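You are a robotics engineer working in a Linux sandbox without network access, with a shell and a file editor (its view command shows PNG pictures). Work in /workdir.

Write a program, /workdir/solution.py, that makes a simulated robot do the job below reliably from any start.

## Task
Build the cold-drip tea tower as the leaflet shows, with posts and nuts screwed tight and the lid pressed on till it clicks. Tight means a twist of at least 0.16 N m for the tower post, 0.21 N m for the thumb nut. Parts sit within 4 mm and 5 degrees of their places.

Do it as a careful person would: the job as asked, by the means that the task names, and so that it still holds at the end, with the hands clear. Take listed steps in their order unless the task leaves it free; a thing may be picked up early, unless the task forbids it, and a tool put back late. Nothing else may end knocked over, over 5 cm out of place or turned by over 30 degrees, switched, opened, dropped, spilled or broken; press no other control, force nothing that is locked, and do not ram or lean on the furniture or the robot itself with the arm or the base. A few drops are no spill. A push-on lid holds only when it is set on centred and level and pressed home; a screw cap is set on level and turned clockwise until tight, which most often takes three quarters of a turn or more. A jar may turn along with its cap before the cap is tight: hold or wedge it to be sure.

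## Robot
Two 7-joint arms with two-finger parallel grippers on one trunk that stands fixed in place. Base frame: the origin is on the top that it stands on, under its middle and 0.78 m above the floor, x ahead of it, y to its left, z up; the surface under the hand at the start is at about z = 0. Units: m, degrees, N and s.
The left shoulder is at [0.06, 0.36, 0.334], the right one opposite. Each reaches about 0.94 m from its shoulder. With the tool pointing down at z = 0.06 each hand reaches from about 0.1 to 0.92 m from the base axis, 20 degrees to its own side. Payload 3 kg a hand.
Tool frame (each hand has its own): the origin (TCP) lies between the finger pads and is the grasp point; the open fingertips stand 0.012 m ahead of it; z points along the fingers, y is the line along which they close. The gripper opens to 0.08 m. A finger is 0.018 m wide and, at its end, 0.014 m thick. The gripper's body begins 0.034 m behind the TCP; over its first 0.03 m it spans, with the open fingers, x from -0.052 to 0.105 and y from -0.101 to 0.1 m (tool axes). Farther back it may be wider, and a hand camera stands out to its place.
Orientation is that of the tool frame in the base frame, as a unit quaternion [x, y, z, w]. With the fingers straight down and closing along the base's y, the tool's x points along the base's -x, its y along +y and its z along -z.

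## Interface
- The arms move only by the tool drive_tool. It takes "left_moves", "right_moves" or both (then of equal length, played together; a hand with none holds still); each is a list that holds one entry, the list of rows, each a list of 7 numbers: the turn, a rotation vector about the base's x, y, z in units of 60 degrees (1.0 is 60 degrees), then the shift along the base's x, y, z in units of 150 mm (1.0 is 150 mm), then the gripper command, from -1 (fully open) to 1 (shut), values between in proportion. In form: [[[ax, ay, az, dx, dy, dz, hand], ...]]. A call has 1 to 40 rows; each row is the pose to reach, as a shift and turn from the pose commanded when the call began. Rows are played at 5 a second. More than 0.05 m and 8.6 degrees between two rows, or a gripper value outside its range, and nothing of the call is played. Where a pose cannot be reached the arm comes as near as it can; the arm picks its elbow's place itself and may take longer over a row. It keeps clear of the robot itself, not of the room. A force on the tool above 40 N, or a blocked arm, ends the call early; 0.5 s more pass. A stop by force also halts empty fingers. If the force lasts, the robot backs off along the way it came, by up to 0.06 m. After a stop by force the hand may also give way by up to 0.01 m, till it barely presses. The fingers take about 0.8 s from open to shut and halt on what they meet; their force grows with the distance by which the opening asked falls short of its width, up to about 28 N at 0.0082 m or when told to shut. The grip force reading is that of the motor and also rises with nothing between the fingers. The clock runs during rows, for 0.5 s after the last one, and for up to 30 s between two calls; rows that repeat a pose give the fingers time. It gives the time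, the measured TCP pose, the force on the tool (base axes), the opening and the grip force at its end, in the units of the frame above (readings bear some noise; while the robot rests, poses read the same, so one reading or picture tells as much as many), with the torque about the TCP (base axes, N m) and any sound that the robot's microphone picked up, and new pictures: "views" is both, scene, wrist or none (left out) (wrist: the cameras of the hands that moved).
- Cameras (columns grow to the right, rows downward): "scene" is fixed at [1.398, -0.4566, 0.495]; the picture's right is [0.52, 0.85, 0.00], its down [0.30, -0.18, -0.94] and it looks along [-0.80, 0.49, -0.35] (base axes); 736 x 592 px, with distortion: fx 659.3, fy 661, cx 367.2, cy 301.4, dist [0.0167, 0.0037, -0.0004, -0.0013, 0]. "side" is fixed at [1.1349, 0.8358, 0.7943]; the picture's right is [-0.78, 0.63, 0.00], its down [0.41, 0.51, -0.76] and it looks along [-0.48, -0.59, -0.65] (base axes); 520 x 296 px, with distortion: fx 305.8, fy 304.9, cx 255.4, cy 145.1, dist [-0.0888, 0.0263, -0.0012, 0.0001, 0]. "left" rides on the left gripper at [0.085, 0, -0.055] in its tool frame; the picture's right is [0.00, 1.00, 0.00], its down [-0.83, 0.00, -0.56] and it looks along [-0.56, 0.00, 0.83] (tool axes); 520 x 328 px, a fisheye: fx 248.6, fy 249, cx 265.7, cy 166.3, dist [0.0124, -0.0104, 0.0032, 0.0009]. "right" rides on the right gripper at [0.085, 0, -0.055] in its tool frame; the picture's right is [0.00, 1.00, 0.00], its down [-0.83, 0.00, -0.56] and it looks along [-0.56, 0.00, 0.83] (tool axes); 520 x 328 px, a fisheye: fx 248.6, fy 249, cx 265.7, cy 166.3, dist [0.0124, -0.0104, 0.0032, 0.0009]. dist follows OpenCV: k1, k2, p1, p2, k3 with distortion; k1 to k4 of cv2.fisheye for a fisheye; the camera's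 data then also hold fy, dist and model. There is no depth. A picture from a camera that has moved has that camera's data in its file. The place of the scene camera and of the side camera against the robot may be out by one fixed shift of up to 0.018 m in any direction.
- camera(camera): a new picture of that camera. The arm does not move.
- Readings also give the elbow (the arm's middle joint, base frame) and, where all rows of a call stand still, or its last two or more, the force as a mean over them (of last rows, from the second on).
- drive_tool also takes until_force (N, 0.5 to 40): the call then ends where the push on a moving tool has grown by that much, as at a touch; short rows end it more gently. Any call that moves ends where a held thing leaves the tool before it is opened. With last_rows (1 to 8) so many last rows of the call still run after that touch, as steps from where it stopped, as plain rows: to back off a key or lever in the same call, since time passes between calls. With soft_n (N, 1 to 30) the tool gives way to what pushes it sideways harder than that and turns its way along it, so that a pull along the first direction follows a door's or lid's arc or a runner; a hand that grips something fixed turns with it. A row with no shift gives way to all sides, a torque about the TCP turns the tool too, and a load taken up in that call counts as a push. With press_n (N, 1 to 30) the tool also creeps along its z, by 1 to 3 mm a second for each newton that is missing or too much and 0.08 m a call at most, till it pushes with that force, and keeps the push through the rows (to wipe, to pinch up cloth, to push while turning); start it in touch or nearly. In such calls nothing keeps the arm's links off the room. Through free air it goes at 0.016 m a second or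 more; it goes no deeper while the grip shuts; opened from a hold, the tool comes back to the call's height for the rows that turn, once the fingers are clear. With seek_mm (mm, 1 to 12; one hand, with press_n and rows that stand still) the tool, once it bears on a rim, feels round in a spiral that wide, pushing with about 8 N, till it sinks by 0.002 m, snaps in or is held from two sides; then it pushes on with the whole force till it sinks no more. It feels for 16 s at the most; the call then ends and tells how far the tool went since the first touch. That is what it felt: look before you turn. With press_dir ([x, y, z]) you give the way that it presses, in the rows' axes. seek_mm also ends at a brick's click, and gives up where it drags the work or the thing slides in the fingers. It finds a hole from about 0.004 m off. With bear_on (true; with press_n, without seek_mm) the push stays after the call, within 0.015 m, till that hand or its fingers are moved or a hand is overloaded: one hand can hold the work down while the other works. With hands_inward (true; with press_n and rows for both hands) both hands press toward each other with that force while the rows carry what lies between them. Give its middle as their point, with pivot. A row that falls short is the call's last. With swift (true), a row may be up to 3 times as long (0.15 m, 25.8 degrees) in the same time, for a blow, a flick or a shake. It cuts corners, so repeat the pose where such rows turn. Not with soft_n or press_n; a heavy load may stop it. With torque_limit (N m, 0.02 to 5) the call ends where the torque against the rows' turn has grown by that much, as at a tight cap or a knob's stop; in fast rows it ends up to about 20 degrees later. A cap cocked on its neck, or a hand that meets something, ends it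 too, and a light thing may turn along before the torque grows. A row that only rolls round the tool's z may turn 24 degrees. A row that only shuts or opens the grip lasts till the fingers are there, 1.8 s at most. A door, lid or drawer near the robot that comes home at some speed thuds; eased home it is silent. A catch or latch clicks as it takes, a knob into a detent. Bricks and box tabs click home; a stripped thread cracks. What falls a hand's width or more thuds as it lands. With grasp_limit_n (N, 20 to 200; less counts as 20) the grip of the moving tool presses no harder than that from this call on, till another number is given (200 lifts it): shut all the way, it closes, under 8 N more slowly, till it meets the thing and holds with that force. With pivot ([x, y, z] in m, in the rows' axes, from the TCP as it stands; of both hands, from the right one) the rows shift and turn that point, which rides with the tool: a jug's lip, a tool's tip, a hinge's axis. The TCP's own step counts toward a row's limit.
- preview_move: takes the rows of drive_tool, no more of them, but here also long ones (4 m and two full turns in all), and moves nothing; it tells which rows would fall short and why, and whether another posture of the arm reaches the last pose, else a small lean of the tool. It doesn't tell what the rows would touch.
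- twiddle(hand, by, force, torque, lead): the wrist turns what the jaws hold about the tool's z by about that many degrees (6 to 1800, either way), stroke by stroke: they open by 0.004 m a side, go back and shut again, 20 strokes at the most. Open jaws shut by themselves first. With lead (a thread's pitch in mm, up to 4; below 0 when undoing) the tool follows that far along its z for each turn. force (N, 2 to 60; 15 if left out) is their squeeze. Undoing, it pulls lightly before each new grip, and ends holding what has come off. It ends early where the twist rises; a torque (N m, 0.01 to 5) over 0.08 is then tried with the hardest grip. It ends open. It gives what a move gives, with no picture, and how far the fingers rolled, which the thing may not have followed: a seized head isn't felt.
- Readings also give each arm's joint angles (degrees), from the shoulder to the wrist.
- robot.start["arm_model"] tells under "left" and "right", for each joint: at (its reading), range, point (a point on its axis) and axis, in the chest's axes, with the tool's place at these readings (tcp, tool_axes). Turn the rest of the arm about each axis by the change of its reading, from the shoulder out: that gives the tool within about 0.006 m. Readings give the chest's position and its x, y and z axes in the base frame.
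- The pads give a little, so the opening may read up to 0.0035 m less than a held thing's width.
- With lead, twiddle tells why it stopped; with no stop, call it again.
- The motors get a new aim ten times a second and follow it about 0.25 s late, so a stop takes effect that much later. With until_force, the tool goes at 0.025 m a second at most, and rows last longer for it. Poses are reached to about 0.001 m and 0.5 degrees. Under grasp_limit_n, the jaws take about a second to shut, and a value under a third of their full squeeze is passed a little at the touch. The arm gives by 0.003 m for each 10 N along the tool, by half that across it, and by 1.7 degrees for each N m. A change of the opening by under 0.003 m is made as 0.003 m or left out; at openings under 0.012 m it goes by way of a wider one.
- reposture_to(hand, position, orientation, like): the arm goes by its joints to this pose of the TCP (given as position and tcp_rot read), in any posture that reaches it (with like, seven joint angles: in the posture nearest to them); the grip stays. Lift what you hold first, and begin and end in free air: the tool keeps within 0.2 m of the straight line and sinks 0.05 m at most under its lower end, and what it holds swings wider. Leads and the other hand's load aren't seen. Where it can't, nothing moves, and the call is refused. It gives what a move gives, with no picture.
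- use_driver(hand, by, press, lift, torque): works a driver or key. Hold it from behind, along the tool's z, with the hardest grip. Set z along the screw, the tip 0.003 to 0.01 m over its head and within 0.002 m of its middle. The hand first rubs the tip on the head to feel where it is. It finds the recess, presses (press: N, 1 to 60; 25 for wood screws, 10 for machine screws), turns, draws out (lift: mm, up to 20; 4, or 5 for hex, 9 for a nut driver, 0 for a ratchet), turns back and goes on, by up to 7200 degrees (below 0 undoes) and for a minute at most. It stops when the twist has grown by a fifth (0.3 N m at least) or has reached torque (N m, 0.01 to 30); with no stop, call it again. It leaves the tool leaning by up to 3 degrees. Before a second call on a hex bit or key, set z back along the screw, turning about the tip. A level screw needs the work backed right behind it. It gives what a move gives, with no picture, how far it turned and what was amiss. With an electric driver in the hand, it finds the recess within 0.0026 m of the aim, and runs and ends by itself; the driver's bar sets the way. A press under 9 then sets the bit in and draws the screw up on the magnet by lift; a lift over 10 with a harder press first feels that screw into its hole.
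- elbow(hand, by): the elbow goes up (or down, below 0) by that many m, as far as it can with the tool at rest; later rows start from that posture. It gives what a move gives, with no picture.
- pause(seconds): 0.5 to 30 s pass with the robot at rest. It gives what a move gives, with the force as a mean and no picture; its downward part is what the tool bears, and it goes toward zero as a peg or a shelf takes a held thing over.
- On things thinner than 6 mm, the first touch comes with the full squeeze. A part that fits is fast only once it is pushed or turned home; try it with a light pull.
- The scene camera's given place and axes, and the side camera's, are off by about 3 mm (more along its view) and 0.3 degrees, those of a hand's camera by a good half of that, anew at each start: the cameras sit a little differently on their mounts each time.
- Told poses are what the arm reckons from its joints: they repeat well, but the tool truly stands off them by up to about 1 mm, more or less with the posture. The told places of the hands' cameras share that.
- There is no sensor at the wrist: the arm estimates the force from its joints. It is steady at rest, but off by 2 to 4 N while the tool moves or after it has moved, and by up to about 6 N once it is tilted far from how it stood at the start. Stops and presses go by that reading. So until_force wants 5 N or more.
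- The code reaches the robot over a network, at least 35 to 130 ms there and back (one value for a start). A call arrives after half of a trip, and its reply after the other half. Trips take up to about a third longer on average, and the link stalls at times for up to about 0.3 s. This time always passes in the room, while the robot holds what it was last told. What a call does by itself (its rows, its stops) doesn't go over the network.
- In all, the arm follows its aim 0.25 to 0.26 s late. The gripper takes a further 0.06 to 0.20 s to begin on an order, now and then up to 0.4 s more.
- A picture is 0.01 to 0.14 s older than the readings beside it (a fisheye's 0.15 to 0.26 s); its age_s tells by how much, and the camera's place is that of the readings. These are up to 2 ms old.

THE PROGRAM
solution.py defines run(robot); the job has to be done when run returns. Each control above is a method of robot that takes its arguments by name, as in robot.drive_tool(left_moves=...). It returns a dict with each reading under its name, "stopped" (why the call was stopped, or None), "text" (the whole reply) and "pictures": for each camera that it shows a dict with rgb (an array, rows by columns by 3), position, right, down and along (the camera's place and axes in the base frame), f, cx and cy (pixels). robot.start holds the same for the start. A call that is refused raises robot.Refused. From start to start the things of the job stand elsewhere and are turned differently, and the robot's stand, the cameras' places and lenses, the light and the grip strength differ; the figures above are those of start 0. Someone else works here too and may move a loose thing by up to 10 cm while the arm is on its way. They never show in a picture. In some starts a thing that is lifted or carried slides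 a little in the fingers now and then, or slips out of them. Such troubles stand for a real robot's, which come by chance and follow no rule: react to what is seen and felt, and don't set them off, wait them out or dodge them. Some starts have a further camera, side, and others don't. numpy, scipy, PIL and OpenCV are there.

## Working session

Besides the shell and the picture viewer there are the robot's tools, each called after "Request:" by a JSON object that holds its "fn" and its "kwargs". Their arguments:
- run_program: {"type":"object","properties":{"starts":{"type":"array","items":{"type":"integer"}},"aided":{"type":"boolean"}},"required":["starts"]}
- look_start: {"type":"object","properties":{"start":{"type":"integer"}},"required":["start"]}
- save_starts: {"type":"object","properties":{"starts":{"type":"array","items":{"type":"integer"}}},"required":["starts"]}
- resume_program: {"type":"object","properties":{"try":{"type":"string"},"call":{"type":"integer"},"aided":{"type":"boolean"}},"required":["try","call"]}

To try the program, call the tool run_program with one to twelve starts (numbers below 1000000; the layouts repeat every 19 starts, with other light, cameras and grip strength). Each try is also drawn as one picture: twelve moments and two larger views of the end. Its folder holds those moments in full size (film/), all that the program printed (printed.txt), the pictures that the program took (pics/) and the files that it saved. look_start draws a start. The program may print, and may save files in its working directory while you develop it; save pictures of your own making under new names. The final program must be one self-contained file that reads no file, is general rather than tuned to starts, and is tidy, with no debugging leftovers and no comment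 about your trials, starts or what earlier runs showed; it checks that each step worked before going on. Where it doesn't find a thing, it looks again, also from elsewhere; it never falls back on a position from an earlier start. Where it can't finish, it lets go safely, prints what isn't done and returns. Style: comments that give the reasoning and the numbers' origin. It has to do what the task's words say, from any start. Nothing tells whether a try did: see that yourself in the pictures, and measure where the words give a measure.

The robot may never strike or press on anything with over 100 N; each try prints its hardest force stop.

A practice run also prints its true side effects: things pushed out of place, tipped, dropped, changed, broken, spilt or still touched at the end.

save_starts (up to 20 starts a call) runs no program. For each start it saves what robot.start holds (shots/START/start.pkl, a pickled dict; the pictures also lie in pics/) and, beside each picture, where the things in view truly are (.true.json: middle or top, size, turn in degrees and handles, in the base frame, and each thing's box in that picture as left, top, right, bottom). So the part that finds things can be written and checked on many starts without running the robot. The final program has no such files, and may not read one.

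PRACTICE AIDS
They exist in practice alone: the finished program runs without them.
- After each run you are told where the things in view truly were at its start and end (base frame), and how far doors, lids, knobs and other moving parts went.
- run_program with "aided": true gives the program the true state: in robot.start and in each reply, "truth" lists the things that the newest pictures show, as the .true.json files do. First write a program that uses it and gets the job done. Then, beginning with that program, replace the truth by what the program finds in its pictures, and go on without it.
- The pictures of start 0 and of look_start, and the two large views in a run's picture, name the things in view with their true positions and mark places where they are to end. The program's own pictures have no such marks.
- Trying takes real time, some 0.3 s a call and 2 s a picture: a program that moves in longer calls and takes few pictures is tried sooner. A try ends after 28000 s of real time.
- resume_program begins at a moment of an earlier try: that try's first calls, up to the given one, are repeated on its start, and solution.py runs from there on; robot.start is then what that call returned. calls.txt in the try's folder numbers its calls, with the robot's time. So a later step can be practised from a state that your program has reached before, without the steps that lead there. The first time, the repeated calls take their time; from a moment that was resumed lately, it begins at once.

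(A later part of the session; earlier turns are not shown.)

View /workdir/v/a.png

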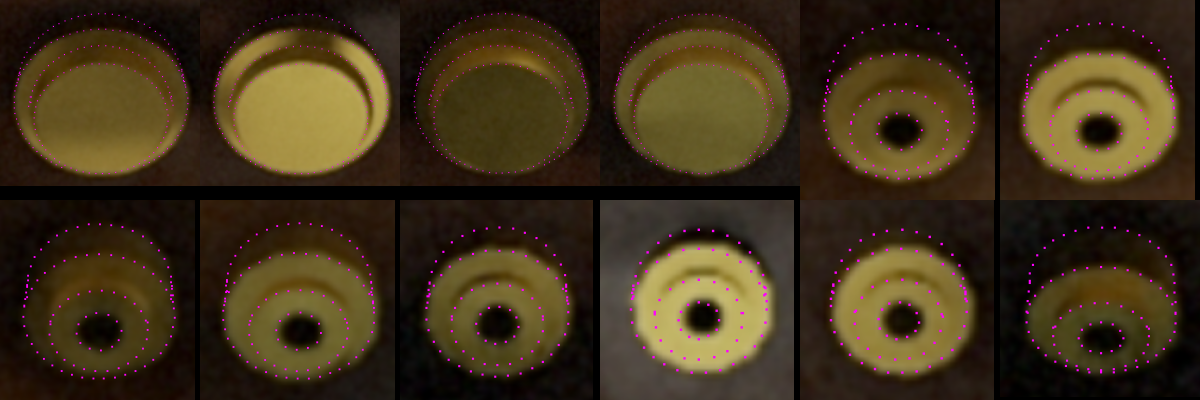

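```bash
cd /workdir && wc -l src/*.py
```

```text
  101 src/a_head.py
  241 src/b_shapes.py
  262 src/c_vision.py
  260 src/d_search.py
  102 src/e_reach.py
  202 src/f_arm.py
  191 src/g_bench.py
  329 src/h_handling.py
  262 src/i_tower.py
 1950 total
```

```bash
cd /workdir && cat src/a_head.py src/b_shapes.py src/c_vision.py
```

```text
"""Build the cold-drip tea tower in the order of its leaflet.

Every part has a small solid model. The hand cameras find the parts by fitting
the models' edges to their pictures; the same models keep hand and arm clear
of everything when a grasp is chosen. Each part is looked at again just before
it is gripped, measured in the fingers together with the tower, set down by
touch, and checked in its place before the next one is fetched.

Lengths are in m, angles in degrees, forces in N; poses are 4 x 4 matrices.
"""
from collections import namedtuple
from contextlib import suppress
from copy import copy
from dataclasses import dataclass, field
from functools import cached_property
from itertools import pairwise, permutations, product

import cv2
import numpy as np
from scipy.spatial import cKDTree
from scipy.spatial.transform import Rotation

EX, EY, EZ = np.eye(3)


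class Failed(Exception):
    """A step did not work; the message says which and why."""


class NoWay(Failed):
    """No clear way was found for an arm; nothing has moved."""


class Turned(Failed):
    """The part has turned in the fingers since its way was planned."""


# ---------------------------------------------------------------- poses

def unit(v):
    return v / (np.linalg.norm(v, axis=-1, keepdims=True) + 1e-12)


def shift(x=0.0, y=0.0, z=0.0):
    pose = np.eye(4)
    pose[:3, 3] = x, y, z
    return pose


def turn(rotvec, about=(0.0, 0.0, 0.0)):
    """The motion that turns by a rotation vector (degrees) about a point."""
    pose = np.eye(4)
    pose[:3, :3] = cv2.Rodrigues(np.radians(np.asarray(rotvec, float)))[0]
    pose[:3, 3] = about - pose[:3, :3] @ about
    return pose


def frame(position, axes):
    """The pose with that origin and those x, y and z axes (which may be rounded)."""
    pose = shift(*position)
    pose[:3, :3] = Rotation.from_matrix(np.transpose(axes)).as_matrix()
    return pose


def inverse(pose):
    return np.linalg.inv(pose)


def apply(pose, points):
    """The points as moved by a pose, or by each of a stack of poses."""
    origin = pose[:3, 3] if pose.ndim == 2 else pose[:, None, :3, 3]
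    return np.asarray(points) @ np.swapaxes(pose[..., :3, :3], -1, -2) + origin


def turn_between(start, end):
    return Rotation.from_matrix(end[:3, :3] @ start[:3, :3].T).as_rotvec(degrees=True)


def between(start, end, share):
    """The pose at that share of the straight way from start to end."""
    step = share * (end[:3, 3] - start[:3, 3])
    return shift(*step) @ turn(share * turn_between(start, end), start[:3, 3]) @ start


def swing(a, b):
    """The rotation vector of the least turn from direction a to direction b."""
    axis = np.cross(a, b)
    return unit(axis) * np.degrees(np.arctan2(np.linalg.norm(axis), a @ b))


def tilt_of(pose):
    return np.degrees(np.arccos(np.clip(pose[..., 2, 2], -1, 1)))


def heading(v):
    return np.degrees(np.arctan2(v[1], v[0]))


def tool_pose(position, yaw=0.0, pitch=0.0):
    """Fingers down; at yaw 0 the camera is on the robot's side, and pitch raises it."""
    return shift(*position) @ turn(yaw * EZ) @ turn((180 + pitch) * EY)
# ---------------------------------------------------------------- models of the things

# A drum is a cylinder or cone along z; a ring is a circle that shows as an edge.
Drum = namedtuple("Drum", "low high r_low r_high stuff x", defaults=(0.0,))
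Box = namedtuple("Box", "low high stuff", defaults=(None,))
Ring = namedtuple("Ring", "z radius x", defaults=(0.0,))


def circle(ring, step):
    """Points and tangents round a ring."""
    count = int(np.clip(2 * np.pi * ring.radius / step, 12, 120))
    angle = np.arange(count) * 2 * np.pi / count
    out = np.stack([np.cos(angle), np.sin(angle), 0 * angle], 1)
    return out * ring.radius + (ring.x, 0, ring.z), np.cross(EZ, out)


def line(a, b, step):
    """Points and tangents along a straight edge."""
    count = int(np.clip(np.linalg.norm(b - a) / step, 1, 80))
    share = (np.arange(count)[:, None] + 0.5) / count
    return a + share * (b - a), np.tile(unit(b - a), (count, 1))


def lattice(*axes):
    return np.stack(np.meshgrid(*axes, indexing="ij"), -1).reshape(-1, len(axes))


def spaced(low, high, step):
    return np.linspace(low, high, int(np.ceil(abs(high - low) / step)) + 1)


@dataclass(eq=False)
class Shape:
    """A solid whose origin is the middle of its foot, with z up."""
    name: str
    drums: tuple = ()
    boxes: tuple = ()
    rings: tuple = ()

    @cached_property
    def cloud(self):
        """Points that fill the solid, closer together than a finger is thick."""
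        points = [lattice(*(spaced(a, b, 0.009) for a, b in zip(box.low, box.high)))
                  for box in self.boxes]
        for drum in self.drums:
            for z in spaced(drum.low, drum.high, 0.007):
                radius = np.interp(z, drum[:2], drum[2:4])
                radii = spaced(radius, 0, 0.009) if z in drum[:2] else [radius]
                points += [circle(Ring(z, r, drum.x), 0.006)[0] for r in radii]
        return np.concatenate(points)

    @cached_property
    def height(self):
        return self.cloud[:, 2].max()

    @cached_property
    def radius(self):
        return np.hypot(*self.cloud[:, :2].T).max()

    @property
    def is_round(self):
        return not self.boxes

    def hides(self, points, eye, grow=-0.0004):
        """Which points lie behind the solid as seen from eye.

        The solid is shrunk a little by default so that its own edges stay in view.
        """
        ray = points - eye
        ray[np.abs(ray) < 1e-9] = 1e-9
        hidden = np.zeros(len(points), bool)
        for box in self.boxes:
            a, b = (np.subtract(box.low, grow) - eye) / ray, (np.add(box.high, grow) - eye) / ray
            enter, leave = np.minimum(a, b).max(1), np.maximum(a, b).min(1)
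            hidden |= np.maximum(enter, 0) < np.minimum(leave, 1)
        flat = (ray[:, :2] ** 2).sum(1)
        for drum in self.drums:
            off = eye[:2] - (drum.x, 0)
            nearest = -(ray[:, :2] @ off) / flat
            radius = min(drum.r_low, drum.r_high) + grow
            half = np.sqrt(np.maximum(nearest ** 2 - (off @ off - radius ** 2) / flat, 0))
            a, b = (drum.low - grow - eye[2]) / ray[:, 2], (drum.high + grow - eye[2]) / ray[:, 2]
            enter = np.maximum(nearest - half, np.minimum(a, b))
            leave = np.minimum(nearest + half, np.maximum(a, b))
            hidden |= np.maximum(enter, 0) < np.minimum(leave, 1)
        return hidden

    def edges(self, eye, step):
        """Points and tangents of the edges and outlines that show from eye."""
        pieces = [circle(ring, step) for ring in self.rings]
        for drum in self.drums:
            off = eye[:2] - (drum.x, 0)
            distance = np.linalg.norm(off)
            if distance > 1.2 * max(drum.r_low, drum.r_high):
                spread = np.arccos(drum.r_high / distance)
                for angle in np.arctan2(off[1], off[0]) + np.array([-spread, spread]):
                    out = np.array([np.cos(angle), np.sin(angle), 0])
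                    pieces.append(line(out * drum.r_low + (drum.x, 0, drum.low),
                                       out * drum.r_high + (drum.x, 0, drum.high), step))
        for box in self.boxes:
            corners = lattice(*zip(box.low, box.high))
            pieces += [line(corners[i], corners[i | bit], step)
                       for i in range(8) for bit in (1, 2, 4) if not i & bit]
        points, tangents = map(np.concatenate, zip(*pieces))
        shown = ~self.hides(points, eye)
        return points[shown], tangents[shown]

    @cached_property
    def patches(self):
        """Points well inside the faces, by material: where its colour is read."""
        found = {}
        for low, high, stuff in self.boxes:
            top = lattice(*(np.linspace(a + 0.008, b - 0.008, 6) for a, b in zip(low[:2], high[:2])),
                          [high[2]])
            found.setdefault(stuff, []).append(top)
        for drum in self.drums:
            rings = (Ring(drum.high, 0.65 * drum.r_high, drum.x),
                     Ring(drum.low, 0.65 * drum.r_low, drum.x),
                     Ring(np.mean(drum[:2]), np.mean(drum[2:4]), drum.x))
            found.setdefault(drum.stuff, []).extend(circle(ring, 0.005)[0] for ring in rings)
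        return {stuff: np.concatenate(points) for stuff, points in found.items() if stuff}


def turned(name, drums, rings):
    """A round part from sizes in mm: drums (z from, z to, diameters, material), rings (z, diameter)."""
    return Shape(name,
                 drums=tuple(Drum(a / 1000, b / 1000, c / 2000, d / 2000, stuff)
                             for a, b, c, d, stuff in drums),
                 rings=tuple(Ring(z / 1000, d / 2000) for z, d in rings))


def board(length, width, height, stuff=None):
    return (Box((-length / 2, -width / 2, 0), (length / 2, width / 2, height), stuff),)


# The kit's sizes, taken from close pictures and from the gripper's opening on each part.
POST_X = 0.080          # studs and shelf holes lie this far from the middle
BASE_TOP = 0.020
STUD_TOP = 0.034
BLOCK_TOP = 0.034
POST_HOLES, CHAMBER_HOLE, TANK_HOLE = (-0.110, -0.055), 0.015, 0.105    # along the parts block

BASE = Shape("tower base", boxes=board(0.210, 0.1205, BASE_TOP, "wood"),
             drums=tuple(Drum(BASE_TOP, STUD_TOP, 0.004, 0.004, None, x) for x in (-POST_X, POST_X)),
             rings=(Ring(BASE_TOP, 0.0285),))
BLOCK = Shape("parts block", boxes=board(0.280, 0.080, BLOCK_TOP, "light wood"),
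              rings=(*(Ring(BLOCK_TOP, 0.013, x) for x in POST_HOLES),
                     *(Ring(BLOCK_TOP, 0.0105, x) for x in (CHAMBER_HOLE, TANK_HOLE))))
PALE_SHELF, DARK_SHELF = (
    Shape(name, boxes=board(0.200, 0.058, 0.012, stuff),
          rings=(Ring(0.012, 0.0106), Ring(0.012, hole, -POST_X), Ring(0.012, hole, POST_X)))
    for name, stuff, hole in (("pale shelf", "wood", 0.00755), ("dark shelf", "red wood", 0.0045)))
POST = turned("tower post",     # its lowest part is an octagon, 22 across the flats
              [(0, 95, 23, 23, "wood"), (95, 194, 14, 14, "wood"), (194, 196, 14, 11.5, None),
               (196, 221, 8, 8, None)],
              [(0, 23), (95, 23), (195, 13), (196, 8), (221, 6.6)])
CARAFE = turned("tea carafe",
                [(0, 4, 48, 55, "glass"), (4, 62, 55, 55, "glass")],
                [(3.8, 55.2), (21.8, 55.2), (33.8, 55.4), (62, 55), (62, 49)])
FUNNEL = turned("steel funnel",
                [(0, 16, 28, 45, "steel"), (16, 27, 56.5, 57.5, "steel")],
                [(0, 28), (16, 45), (16, 56.5), (27, 57.5), (27, 52.6)])
CHAMBER, TANK = (
    turned(name,
           [(0, 8, 6, 20, None), (8, neck, 20, 20, "brass"),
            (neck, neck + 4, wide - 6, wide, "glass"), (neck + 4, top, wide, wide, "glass")],
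           [(8, 20), (neck + 4, wide), (top, wide), (top, wide - 6.3)])
    for name, wide, neck, top in (("leaf chamber", 52, 22, 72), ("water tank", 58, 26, 104)))
STONE = turned("filter stone",
               [(0, 6, 42, 42, "white"), (6, 27, 4, 4, None), (27, 36.5, 10.5, 12, None)],
               [(2, 42), (6, 42.3), (36.3, 12)])
SPREADER = turned("drip spreader",
                  [(0, 7.5, 44, 44, "brass"), (7.5, 18.2, 54, 54, "brass")],
                  [(0, 40), (7.5, 43.5), (7.5, 54), (18.2, 54.2), (18.2, 45.6)])
NUT = turned("thumb nut",
             [(0, 4, 17.5, 17.5, None), (4, 15, 27.5, 27.5, "brass")],
             [(0, 8), (0, 17.5), (4, 27.4), (14.8, 27.6), (14.8, 8)])
LID = turned("tank lid",
             [(0, 8, 51, 51, "wood"), (8, 15.5, 58, 58, "wood"), (15.5, 31, 14, 18, None)],
             [(0, 47), (8.3, 58), (15.3, 57.5), (29.5, 17.5)])

# Things on the table that the arms must only keep clear of.
TEAPOT = Shape("teapot", drums=(Drum(0, 0.108, 0.066, 0.066, None), Drum(0.108, 0.135, 0.04, 0.015, None)),
               boxes=(Box((-0.13, -0.015, 0.02), (0.13, 0.015, 0.108)),))
BEAKER = turned("steel beaker", [(0, 104, 54, 75, "steel")], [(104, 75)])
BOWL = turned("tea bowl", [(0, 31, 50, 86, "white")], [(30, 86)])
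LEAFLET = Shape("leaflet", boxes=board(0.305, 0.420, 0.001, "white"))
LEAFLET_LEAN = 60

SHELVES, VESSELS = (PALE_SHELF, DARK_SHELF), (CHAMBER, TANK)
BLOCK_SEATS = {POST: [shift(x, 0, 0.004) for x in POST_HOLES],
               CHAMBER: [shift(CHAMBER_HOLE, 0, 0.012)], TANK: [shift(TANK_HOLE, 0, 0.008)]}


@dataclass(eq=False)
class Thing:
    shape: Shape
    pose: np.ndarray
    match: float = 0.0      # how well its model agreed with the last pictures, 0 to 1

    @property
    def name(self):
        return self.shape.name

    @property
    def middle(self):
        return self.at(self.shape.height / 2)

    def at(self, z, x=0.0):
        return apply(self.pose, (x, 0, z))

    def cloud(self):
        return apply(self.pose, self.shape.cloud)

    def moved(self, motion):
        return Thing(self.shape, motion @ self.pose)

    def hides(self, points, eye, **options):
        back = inverse(self.pose)
        return self.shape.hides(apply(back, points), apply(back, eye), **options)


CAMERA, SIGHT = np.array([0.085, 0, -0.055]), np.array([-0.56, 0, 0.83])      # in the tool frame
FINGER_BOXES = 6


def hand_boxes(opening):
    """The hand as boxes in the tool frame: the fingers first, then the body and what it carries."""
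    half = opening / 2
    fingers = [((-0.0095, half, -0.010), (0.0095, half + 0.014, 0.012)),
               ((-0.0105, half + 0.005, -0.022), (0.0105, half + 0.022, -0.010)),
               ((-0.0105, half + 0.008, -0.037), (0.0105, half + 0.030, -0.022))]
    fingers += [((a[0], -b[1], a[2]), (b[0], -a[1], b[2])) for a, b in fingers]
    body = [((-0.022, -0.101, -0.062), (0.022, 0.101, -0.034)),     # palm
            ((-0.030, -0.104, -0.125), (0.030, 0.104, -0.062)),
            ((-0.052, -0.018, -0.092), (-0.020, 0.018, -0.049)),    # box on its back
            ((-0.045, -0.090, -0.165), (0.045, 0.090, -0.112)),     # flange with its handle
            ((0.072, -0.015, -0.090), (0.113, 0.015, -0.046)),      # camera
            ((0.050, -0.006, -0.100), (0.072, 0.006, -0.074)),      # its strut
            ((0.030, -0.006, -0.110), (0.050, 0.006, -0.087))]
    return tuple(Box(a, b) for a, b in fingers + body)
# ---------------------------------------------------------------- pictures

def sample(image, pixels):
    """The image's values at pixel positions of any shape (..., 2)."""
    flat = pixels.reshape(-1, 2).astype(np.float32)
    rows = -(-len(flat) // 4096)        # remap takes at most 32767 columns
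    if not rows:
        return np.zeros(pixels.shape[:-1] + image.shape[2:], image.dtype)
    where = np.resize(flat, (rows, min(len(flat), 4096), 2))
    values = cv2.remap(image, where, None, cv2.INTER_LINEAR)
    return values.reshape(-1, *image.shape[2:])[:len(flat)].reshape(pixels.shape[:-1] + image.shape[2:])


def edge_field(image, faint):
    """Each pixel's edge direction as (cos, sin) of twice its angle, so that its sign drops out.

    The length goes to 1 for edges clearly stronger than faint, which makes the field
    indifferent to the light; against clutter a template scores about 0.
    """
    gx = cv2.Sobel(image, cv2.CV_32F, 1, 0, scale=1 / 8)
    gy = cv2.Sobel(image, cv2.CV_32F, 0, 1, scale=1 / 8)
    ones = np.ones(3, np.float32)
    xx, xy, yy = (gx * gx) @ ones, (gx * gy) @ ones, (gy * gy) @ ones
    return np.dstack([xx - yy, 2 * xy]) / (xx + yy + faint ** 2)[..., None]


def doubled(normals):
    x, y = normals[..., 0], normals[..., 1]
    return np.stack([x * x - y * y, 2 * x * y], -1)


class View:
    """A hand camera's picture, with where it was taken from."""
    FAINT = 3.0     # grey levels per pixel: about three times the gradient of the grain
    CONE = 62       # the fisheye's picture ends this far from its axis

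    def __init__(self, picture, tool, opening, mount, load=None):
        self.tool = tool
        self.load, self.load_then = load, copy(load)
        self.hand = Thing(Shape("hand", boxes=hand_boxes(opening)[:FINGER_BOXES + 1]), tool)
        self.told = frame(picture["position"], [picture["right"], picture["down"], picture["along"]])
        self.mount = mount      # this camera's correction, shared by all of its views
        self.focal = np.array([picture["f"], picture.get("fy", picture["f"])])
        self.centre = np.array([picture["cx"], picture["cy"]])
        self.bend = np.append(np.asarray(picture["dist"])[::-1], 1.0)
        self.image = cv2.GaussianBlur(picture["rgb"].astype(np.float32), (0, 0), 0.6)
        self.edges = edge_field(self.image, self.FAINT * np.sqrt(3))

    def paper(self):
        """This view in black and white: white where it is pale, with the print wiped off."""
        view = copy(self)
        pale = cv2.morphologyEx(np.float32(showing(self.image, "glass") > 0.3), cv2.MORPH_CLOSE, np.ones((9, 9)))
        view.image = np.dstack([100 * cv2.GaussianBlur(pale, (0, 0), 1)] * 3)
        view.edges = edge_field(view.image, self.FAINT * np.sqrt(3))
        return view

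    def blurred(self, point, width):
        """This view with its edges spread by that width at a point, so that rough guesses score too."""
        view = copy(self)
        view.edges = cv2.GaussianBlur(self.edges, (0, 0), width * self.focal[0] / np.linalg.norm(point - self.eye))
        return view

    @property
    def pose(self):
        return self.told @ self.mount

    @property
    def eye(self):
        return self.pose[:3, 3]

    def project(self, points):
        pose = self.pose
        local = (points - pose[:3, 3]) @ pose[:3, :3]
        aside = np.hypot(local[..., 0], local[..., 1]) + 1e-12
        angle = np.minimum(np.arctan2(aside, local[..., 2]), 1.5)
        scale = angle * np.polyval(self.bend, angle ** 2) / aside
        return local[..., :2] * scale[..., None] * self.focal + self.centre

    def within(self, pixels):
        size = np.array(self.image.shape[1::-1])
        aside = np.linalg.norm((pixels - self.centre) / self.focal, axis=-1)
        return ((pixels > 3) & (pixels < size - 4)).all(-1) & (aside < np.radians(self.CONE))

    def shows(self, points, screens=()):
        """Which points are in the picture and behind neither the hand nor one of the screens."""
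        shown = self.within(self.project(points)) & ~self.hand.hides(points, self.eye, grow=0.0015)
        for screen in screens:
            shown &= ~(self.load_then if screen is self.load else screen).hides(points, self.eye)
        return shown

    @cached_property
    def open_area(self):
        """1 where the picture shows the room, 0 on the hand and outside the lens's circle."""
        rows, columns = self.image.shape[:2]
        area = self.within(np.dstack(np.meshgrid(np.arange(columns), np.arange(rows)))).astype(np.uint8)
        for low, high, _ in self.hand.shape.boxes:
            for y in np.linspace(low[1], high[1], 9)[:-1]:     # in slices, as the lens bends lines
                corners = lattice((low[0], high[0]), (y, y + (high[1] - low[1]) / 8), (low[2], high[2]))
                outline = self.project(apply(self.tool, corners)).astype(np.int32)
                cv2.fillConvexPoly(area, cv2.convexHull(outline), 0)
        return cv2.erode(area, np.ones((9, 9))).astype(np.float32)

    def outline(self, things, screens=(), spacing=3.0):
        """The things' visible edge points, about spacing pixels apart, and their normals in the picture."""
        points, tangents = [], []
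        for thing in things:
            step = spacing * np.linalg.norm(thing.middle - self.eye) / self.focal[0]
            spots, along = thing.shape.edges(apply(inverse(thing.pose), self.eye), step)
            spots = apply(thing.pose, spots)
            shown = self.shows(spots, [s for s in (*things, *screens) if s is not thing])
            points.append(spots[shown])
            tangents.append(along[shown] @ thing.pose[:3, :3].T)
        points, tangents = np.concatenate(points), np.concatenate(tangents)
        along = unit(self.project(points + 1e-4 * tangents) - self.project(points))
        return points, along[:, ::-1] * (1, -1)

    def nearest_edges(self, points, normals, reach):
        """For each point, how many pixels along its normal the likeliest edge lies, and how clear it is."""
        steps = np.arange(-np.ceil(reach) - 1.5, np.ceil(reach) + 1.6, 0.5)
        across = self.project(points)[:, None] + steps[:, None] * normals[:, None]
        beside = (normals[:, ::-1] * (1, -1))[:, None]
        profile = sum(sample(self.image, across + k * beside) for k in (-1, 0, 1)) / 3
        slope = np.linalg.norm(profile[:, 2:] - profile[:, :-2], axis=-1) / np.sqrt(3)
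        before, at, after, steps = slope[:, :-2], slope[:, 1:-1], slope[:, 2:], steps[2:-2]
        clear = at ** 2 / (at ** 2 + (1.5 * self.FAINT) ** 2) * ((at >= before) & (at > after))
        best = np.arange(len(points)), np.argmax(clear * np.exp(-(steps / reach) ** 2), 1)
        bow = np.minimum(before[best] + after[best] - 2 * at[best], -1e-6)
        return steps[best[1]] + np.clip((before[best] - after[best]) / bow, -1, 1) / 4, clear[best]

    def pull(self, points, normals):
        """Pixels along the normals for each metre that the points move along x, y and z."""
        here = self.project(points)
        return np.stack([((self.project(points + 1e-5 * axis) - here) * normals).sum(1) / 1e-5
                         for axis in (EX, EY, EZ)], 1)


# ---------------------------------------------------------------- fitting models to pictures

# How far a pose may be expected to be off: along x, y, z (m) and about them (degrees).
# The 0.7 mm in height allows for the arm's own error of up to 1 mm.
STANDING = np.array([0.02, 0.02, 0.0007, 0.05, 0.05, 10])
LOOSE = np.array([0.02, 0.02, 0.02, 15, 15, 15])
EDGE_NOISE = 1.0        # pixels; more than a single edge's scatter, as neighbours err alike


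def edge_equations(view, points, normals, about, reach):
    """Weighted rows of (pixels per shift and per degree about a point) = (pixels missing)."""
    miss, clear = view.nearest_edges(points, normals, reach)
    pull = view.pull(points, normals)
    rows = np.hstack([pull, np.radians(np.cross(points - about, pull))])
    weight = np.sqrt(clear) / (1 + (2.5 * miss / reach) ** 2) / EDGE_NOISE
    return rows * weight[:, None], miss * weight


def fit(things, views, slack, screens=(), reaches=(5, 4, 3, 2, 1.5), about=None):
    """Move the things, as one rigid body, till their edges lie on those in the views.

    slack is a vector like STANDING, or a 6 x n matrix whose columns are the likely motions.
    """
    modes = np.diag(slack) if np.ndim(slack) == 1 else slack
    about = things[0].middle if about is None else about
    used = np.zeros(modes.shape[1])
    for reach in reaches:
        outlines = [(view, *view.outline(things, screens)) for view in views]
        moved = np.eye(4)
        for _ in range(2):
            rows, miss = map(np.concatenate, zip(*(
                edge_equations(view, apply(moved, points), normals, about, reach)
                for view, points, normals in outlines)))
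            rows = rows @ modes
            change = np.linalg.solve(rows.T @ rows + np.eye(len(used)), rows.T @ miss - used)
            used += change
            step = modes @ change
            moved = shift(*step[:3]) @ turn(step[3:], about) @ moved
            about = about + step[:3]
        for thing in things:
            thing.pose = moved @ thing.pose


def calibrate(things, views):
    """Correct one camera's mount, from its views of standing things from several sides.

    A camera that sits off its place shows a thing off to another side for each turn of the
    hand, whereas the thing stays put; that it stands on the table gives the camera's height.
    """
    mount = views[0].mount
    slack = np.array([0.002, 0.002, 0.003, 0.2, 0.2, 0.2])      # the mounts' stated scatter
    used = np.append(mount[:3, 3], turn_between(np.eye(4), mount)) / slack
    for reach in (5, 4, 3, 2, 2, 1.5, 1.5):
        normal, wanted = np.eye(6), -used
        for thing in things:
            fit([thing], views, STANDING, things, reaches=(reach,))
            own, camera, miss = [np.eye(6)], [np.zeros((6, 6))], [-np.eye(6)[2] * thing.pose[2, 3] / STANDING[2]]
            for view in views:
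                rows, missing = edge_equations(view, *view.outline([thing], things), thing.middle, reach)
                turns = rows[:, 3:] + np.radians(np.cross(thing.middle - view.eye, rows[:, :3]))
                own.append(rows * STANDING)
                camera.append(-np.hstack([rows[:, :3] @ view.pose[:3, :3], turns @ view.pose[:3, :3]]) * slack)
                miss.append(missing)
            own, camera, miss = map(np.concatenate, (own, camera, miss))
            camera -= own @ np.linalg.lstsq(own, camera)[0]     # leave out what moving the thing explains
            normal += camera.T @ camera
            wanted = wanted + camera.T @ miss
        used = used + np.linalg.solve(normal, wanted)
        mount[:] = shift(*(used * slack)[:3]) @ turn((used * slack)[3:])


def agreement(things, views, shifts=np.zeros((1, 3)), screens=(), spacing=3.0):
    """For each shift of the things, the share of their outline that the views bear out."""
    total, count = np.zeros(len(shifts)), 10      # a few points alone prove nothing
    for view in views:
        points, normals = view.outline(things, screens, spacing)
        found = sample(view.edges, view.project(points + shifts[:, None]))
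        total += np.einsum("spk,pk->s", found, doubled(normals))
        count += len(points)
    return total / count


def slide(things, views, shifts, screens=()):
    """Move the things by that one of the shifts which agrees best; gives the agreement."""
    scores = agreement(things, views, shifts, screens, spacing=5.0)
    for thing in things:
        thing.pose = shift(*shifts[np.argmax(scores)]) @ thing.pose
    return scores.max()


def level_shifts(reach, step):
    side = spaced(-reach, reach, step)
    return lattice(side, side, [0.0])


def colours(thing, views, screens=()):
    """The median colour that the views show on each of the thing's materials."""
    found = {}
    for stuff, patch in thing.shape.patches.items():
        points = apply(thing.pose, patch)
        seen = np.concatenate([sample(view.image, view.project(points[view.shows(points, (thing, *screens))]))
                               for view in views])
        if len(seen) >= 5 * len(views):
            found[stuff] = np.median(seen, 0)
    return found


# Each material's log(red / green) and log(blue / green) in the hand cameras, and the
# difference that counts as half a match: about twice what light and colour cast make.
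TINTS = {"wood": ((0.28, -0.70), (0.20, 0.40)), "red wood": ((0.54, -0.50), (0.22, 0.35)),
         "light wood": ((0.10, -0.46), (0.20, 0.30)), "brass": ((0.20, -1.20), (0.25, 0.60)),
         "glass": ((-0.08, -0.22), (0.20, 0.30)), "steel": ((0.0, -0.22), (0.25, 0.35)),
         "white": ((0.02, -0.22), (0.20, 0.30))}
# Agreements: clutter gives about 0.1, a look-alike or a wrong way up 0.2 to 0.4, the thing itself 0.4 to 0.8.
SEEN, LIKELY, SURE = 0.22, 0.32, 0.44


def likeness(colour, stuff):
    middle, spread = TINTS[stuff]
    tint = np.log((colour[..., ::2] + 2) / (colour[..., 1:2] + 2))
    return 1 / (1 + (((tint - middle) / spread) ** 2).sum(-1) ** 2)


def showing(colour, stuff):
    """1 where a material shows; the dark table has no tint to go by."""
    return likeness(colour, stuff) * np.clip(colour[..., 1] / 50, 0, 1)
```

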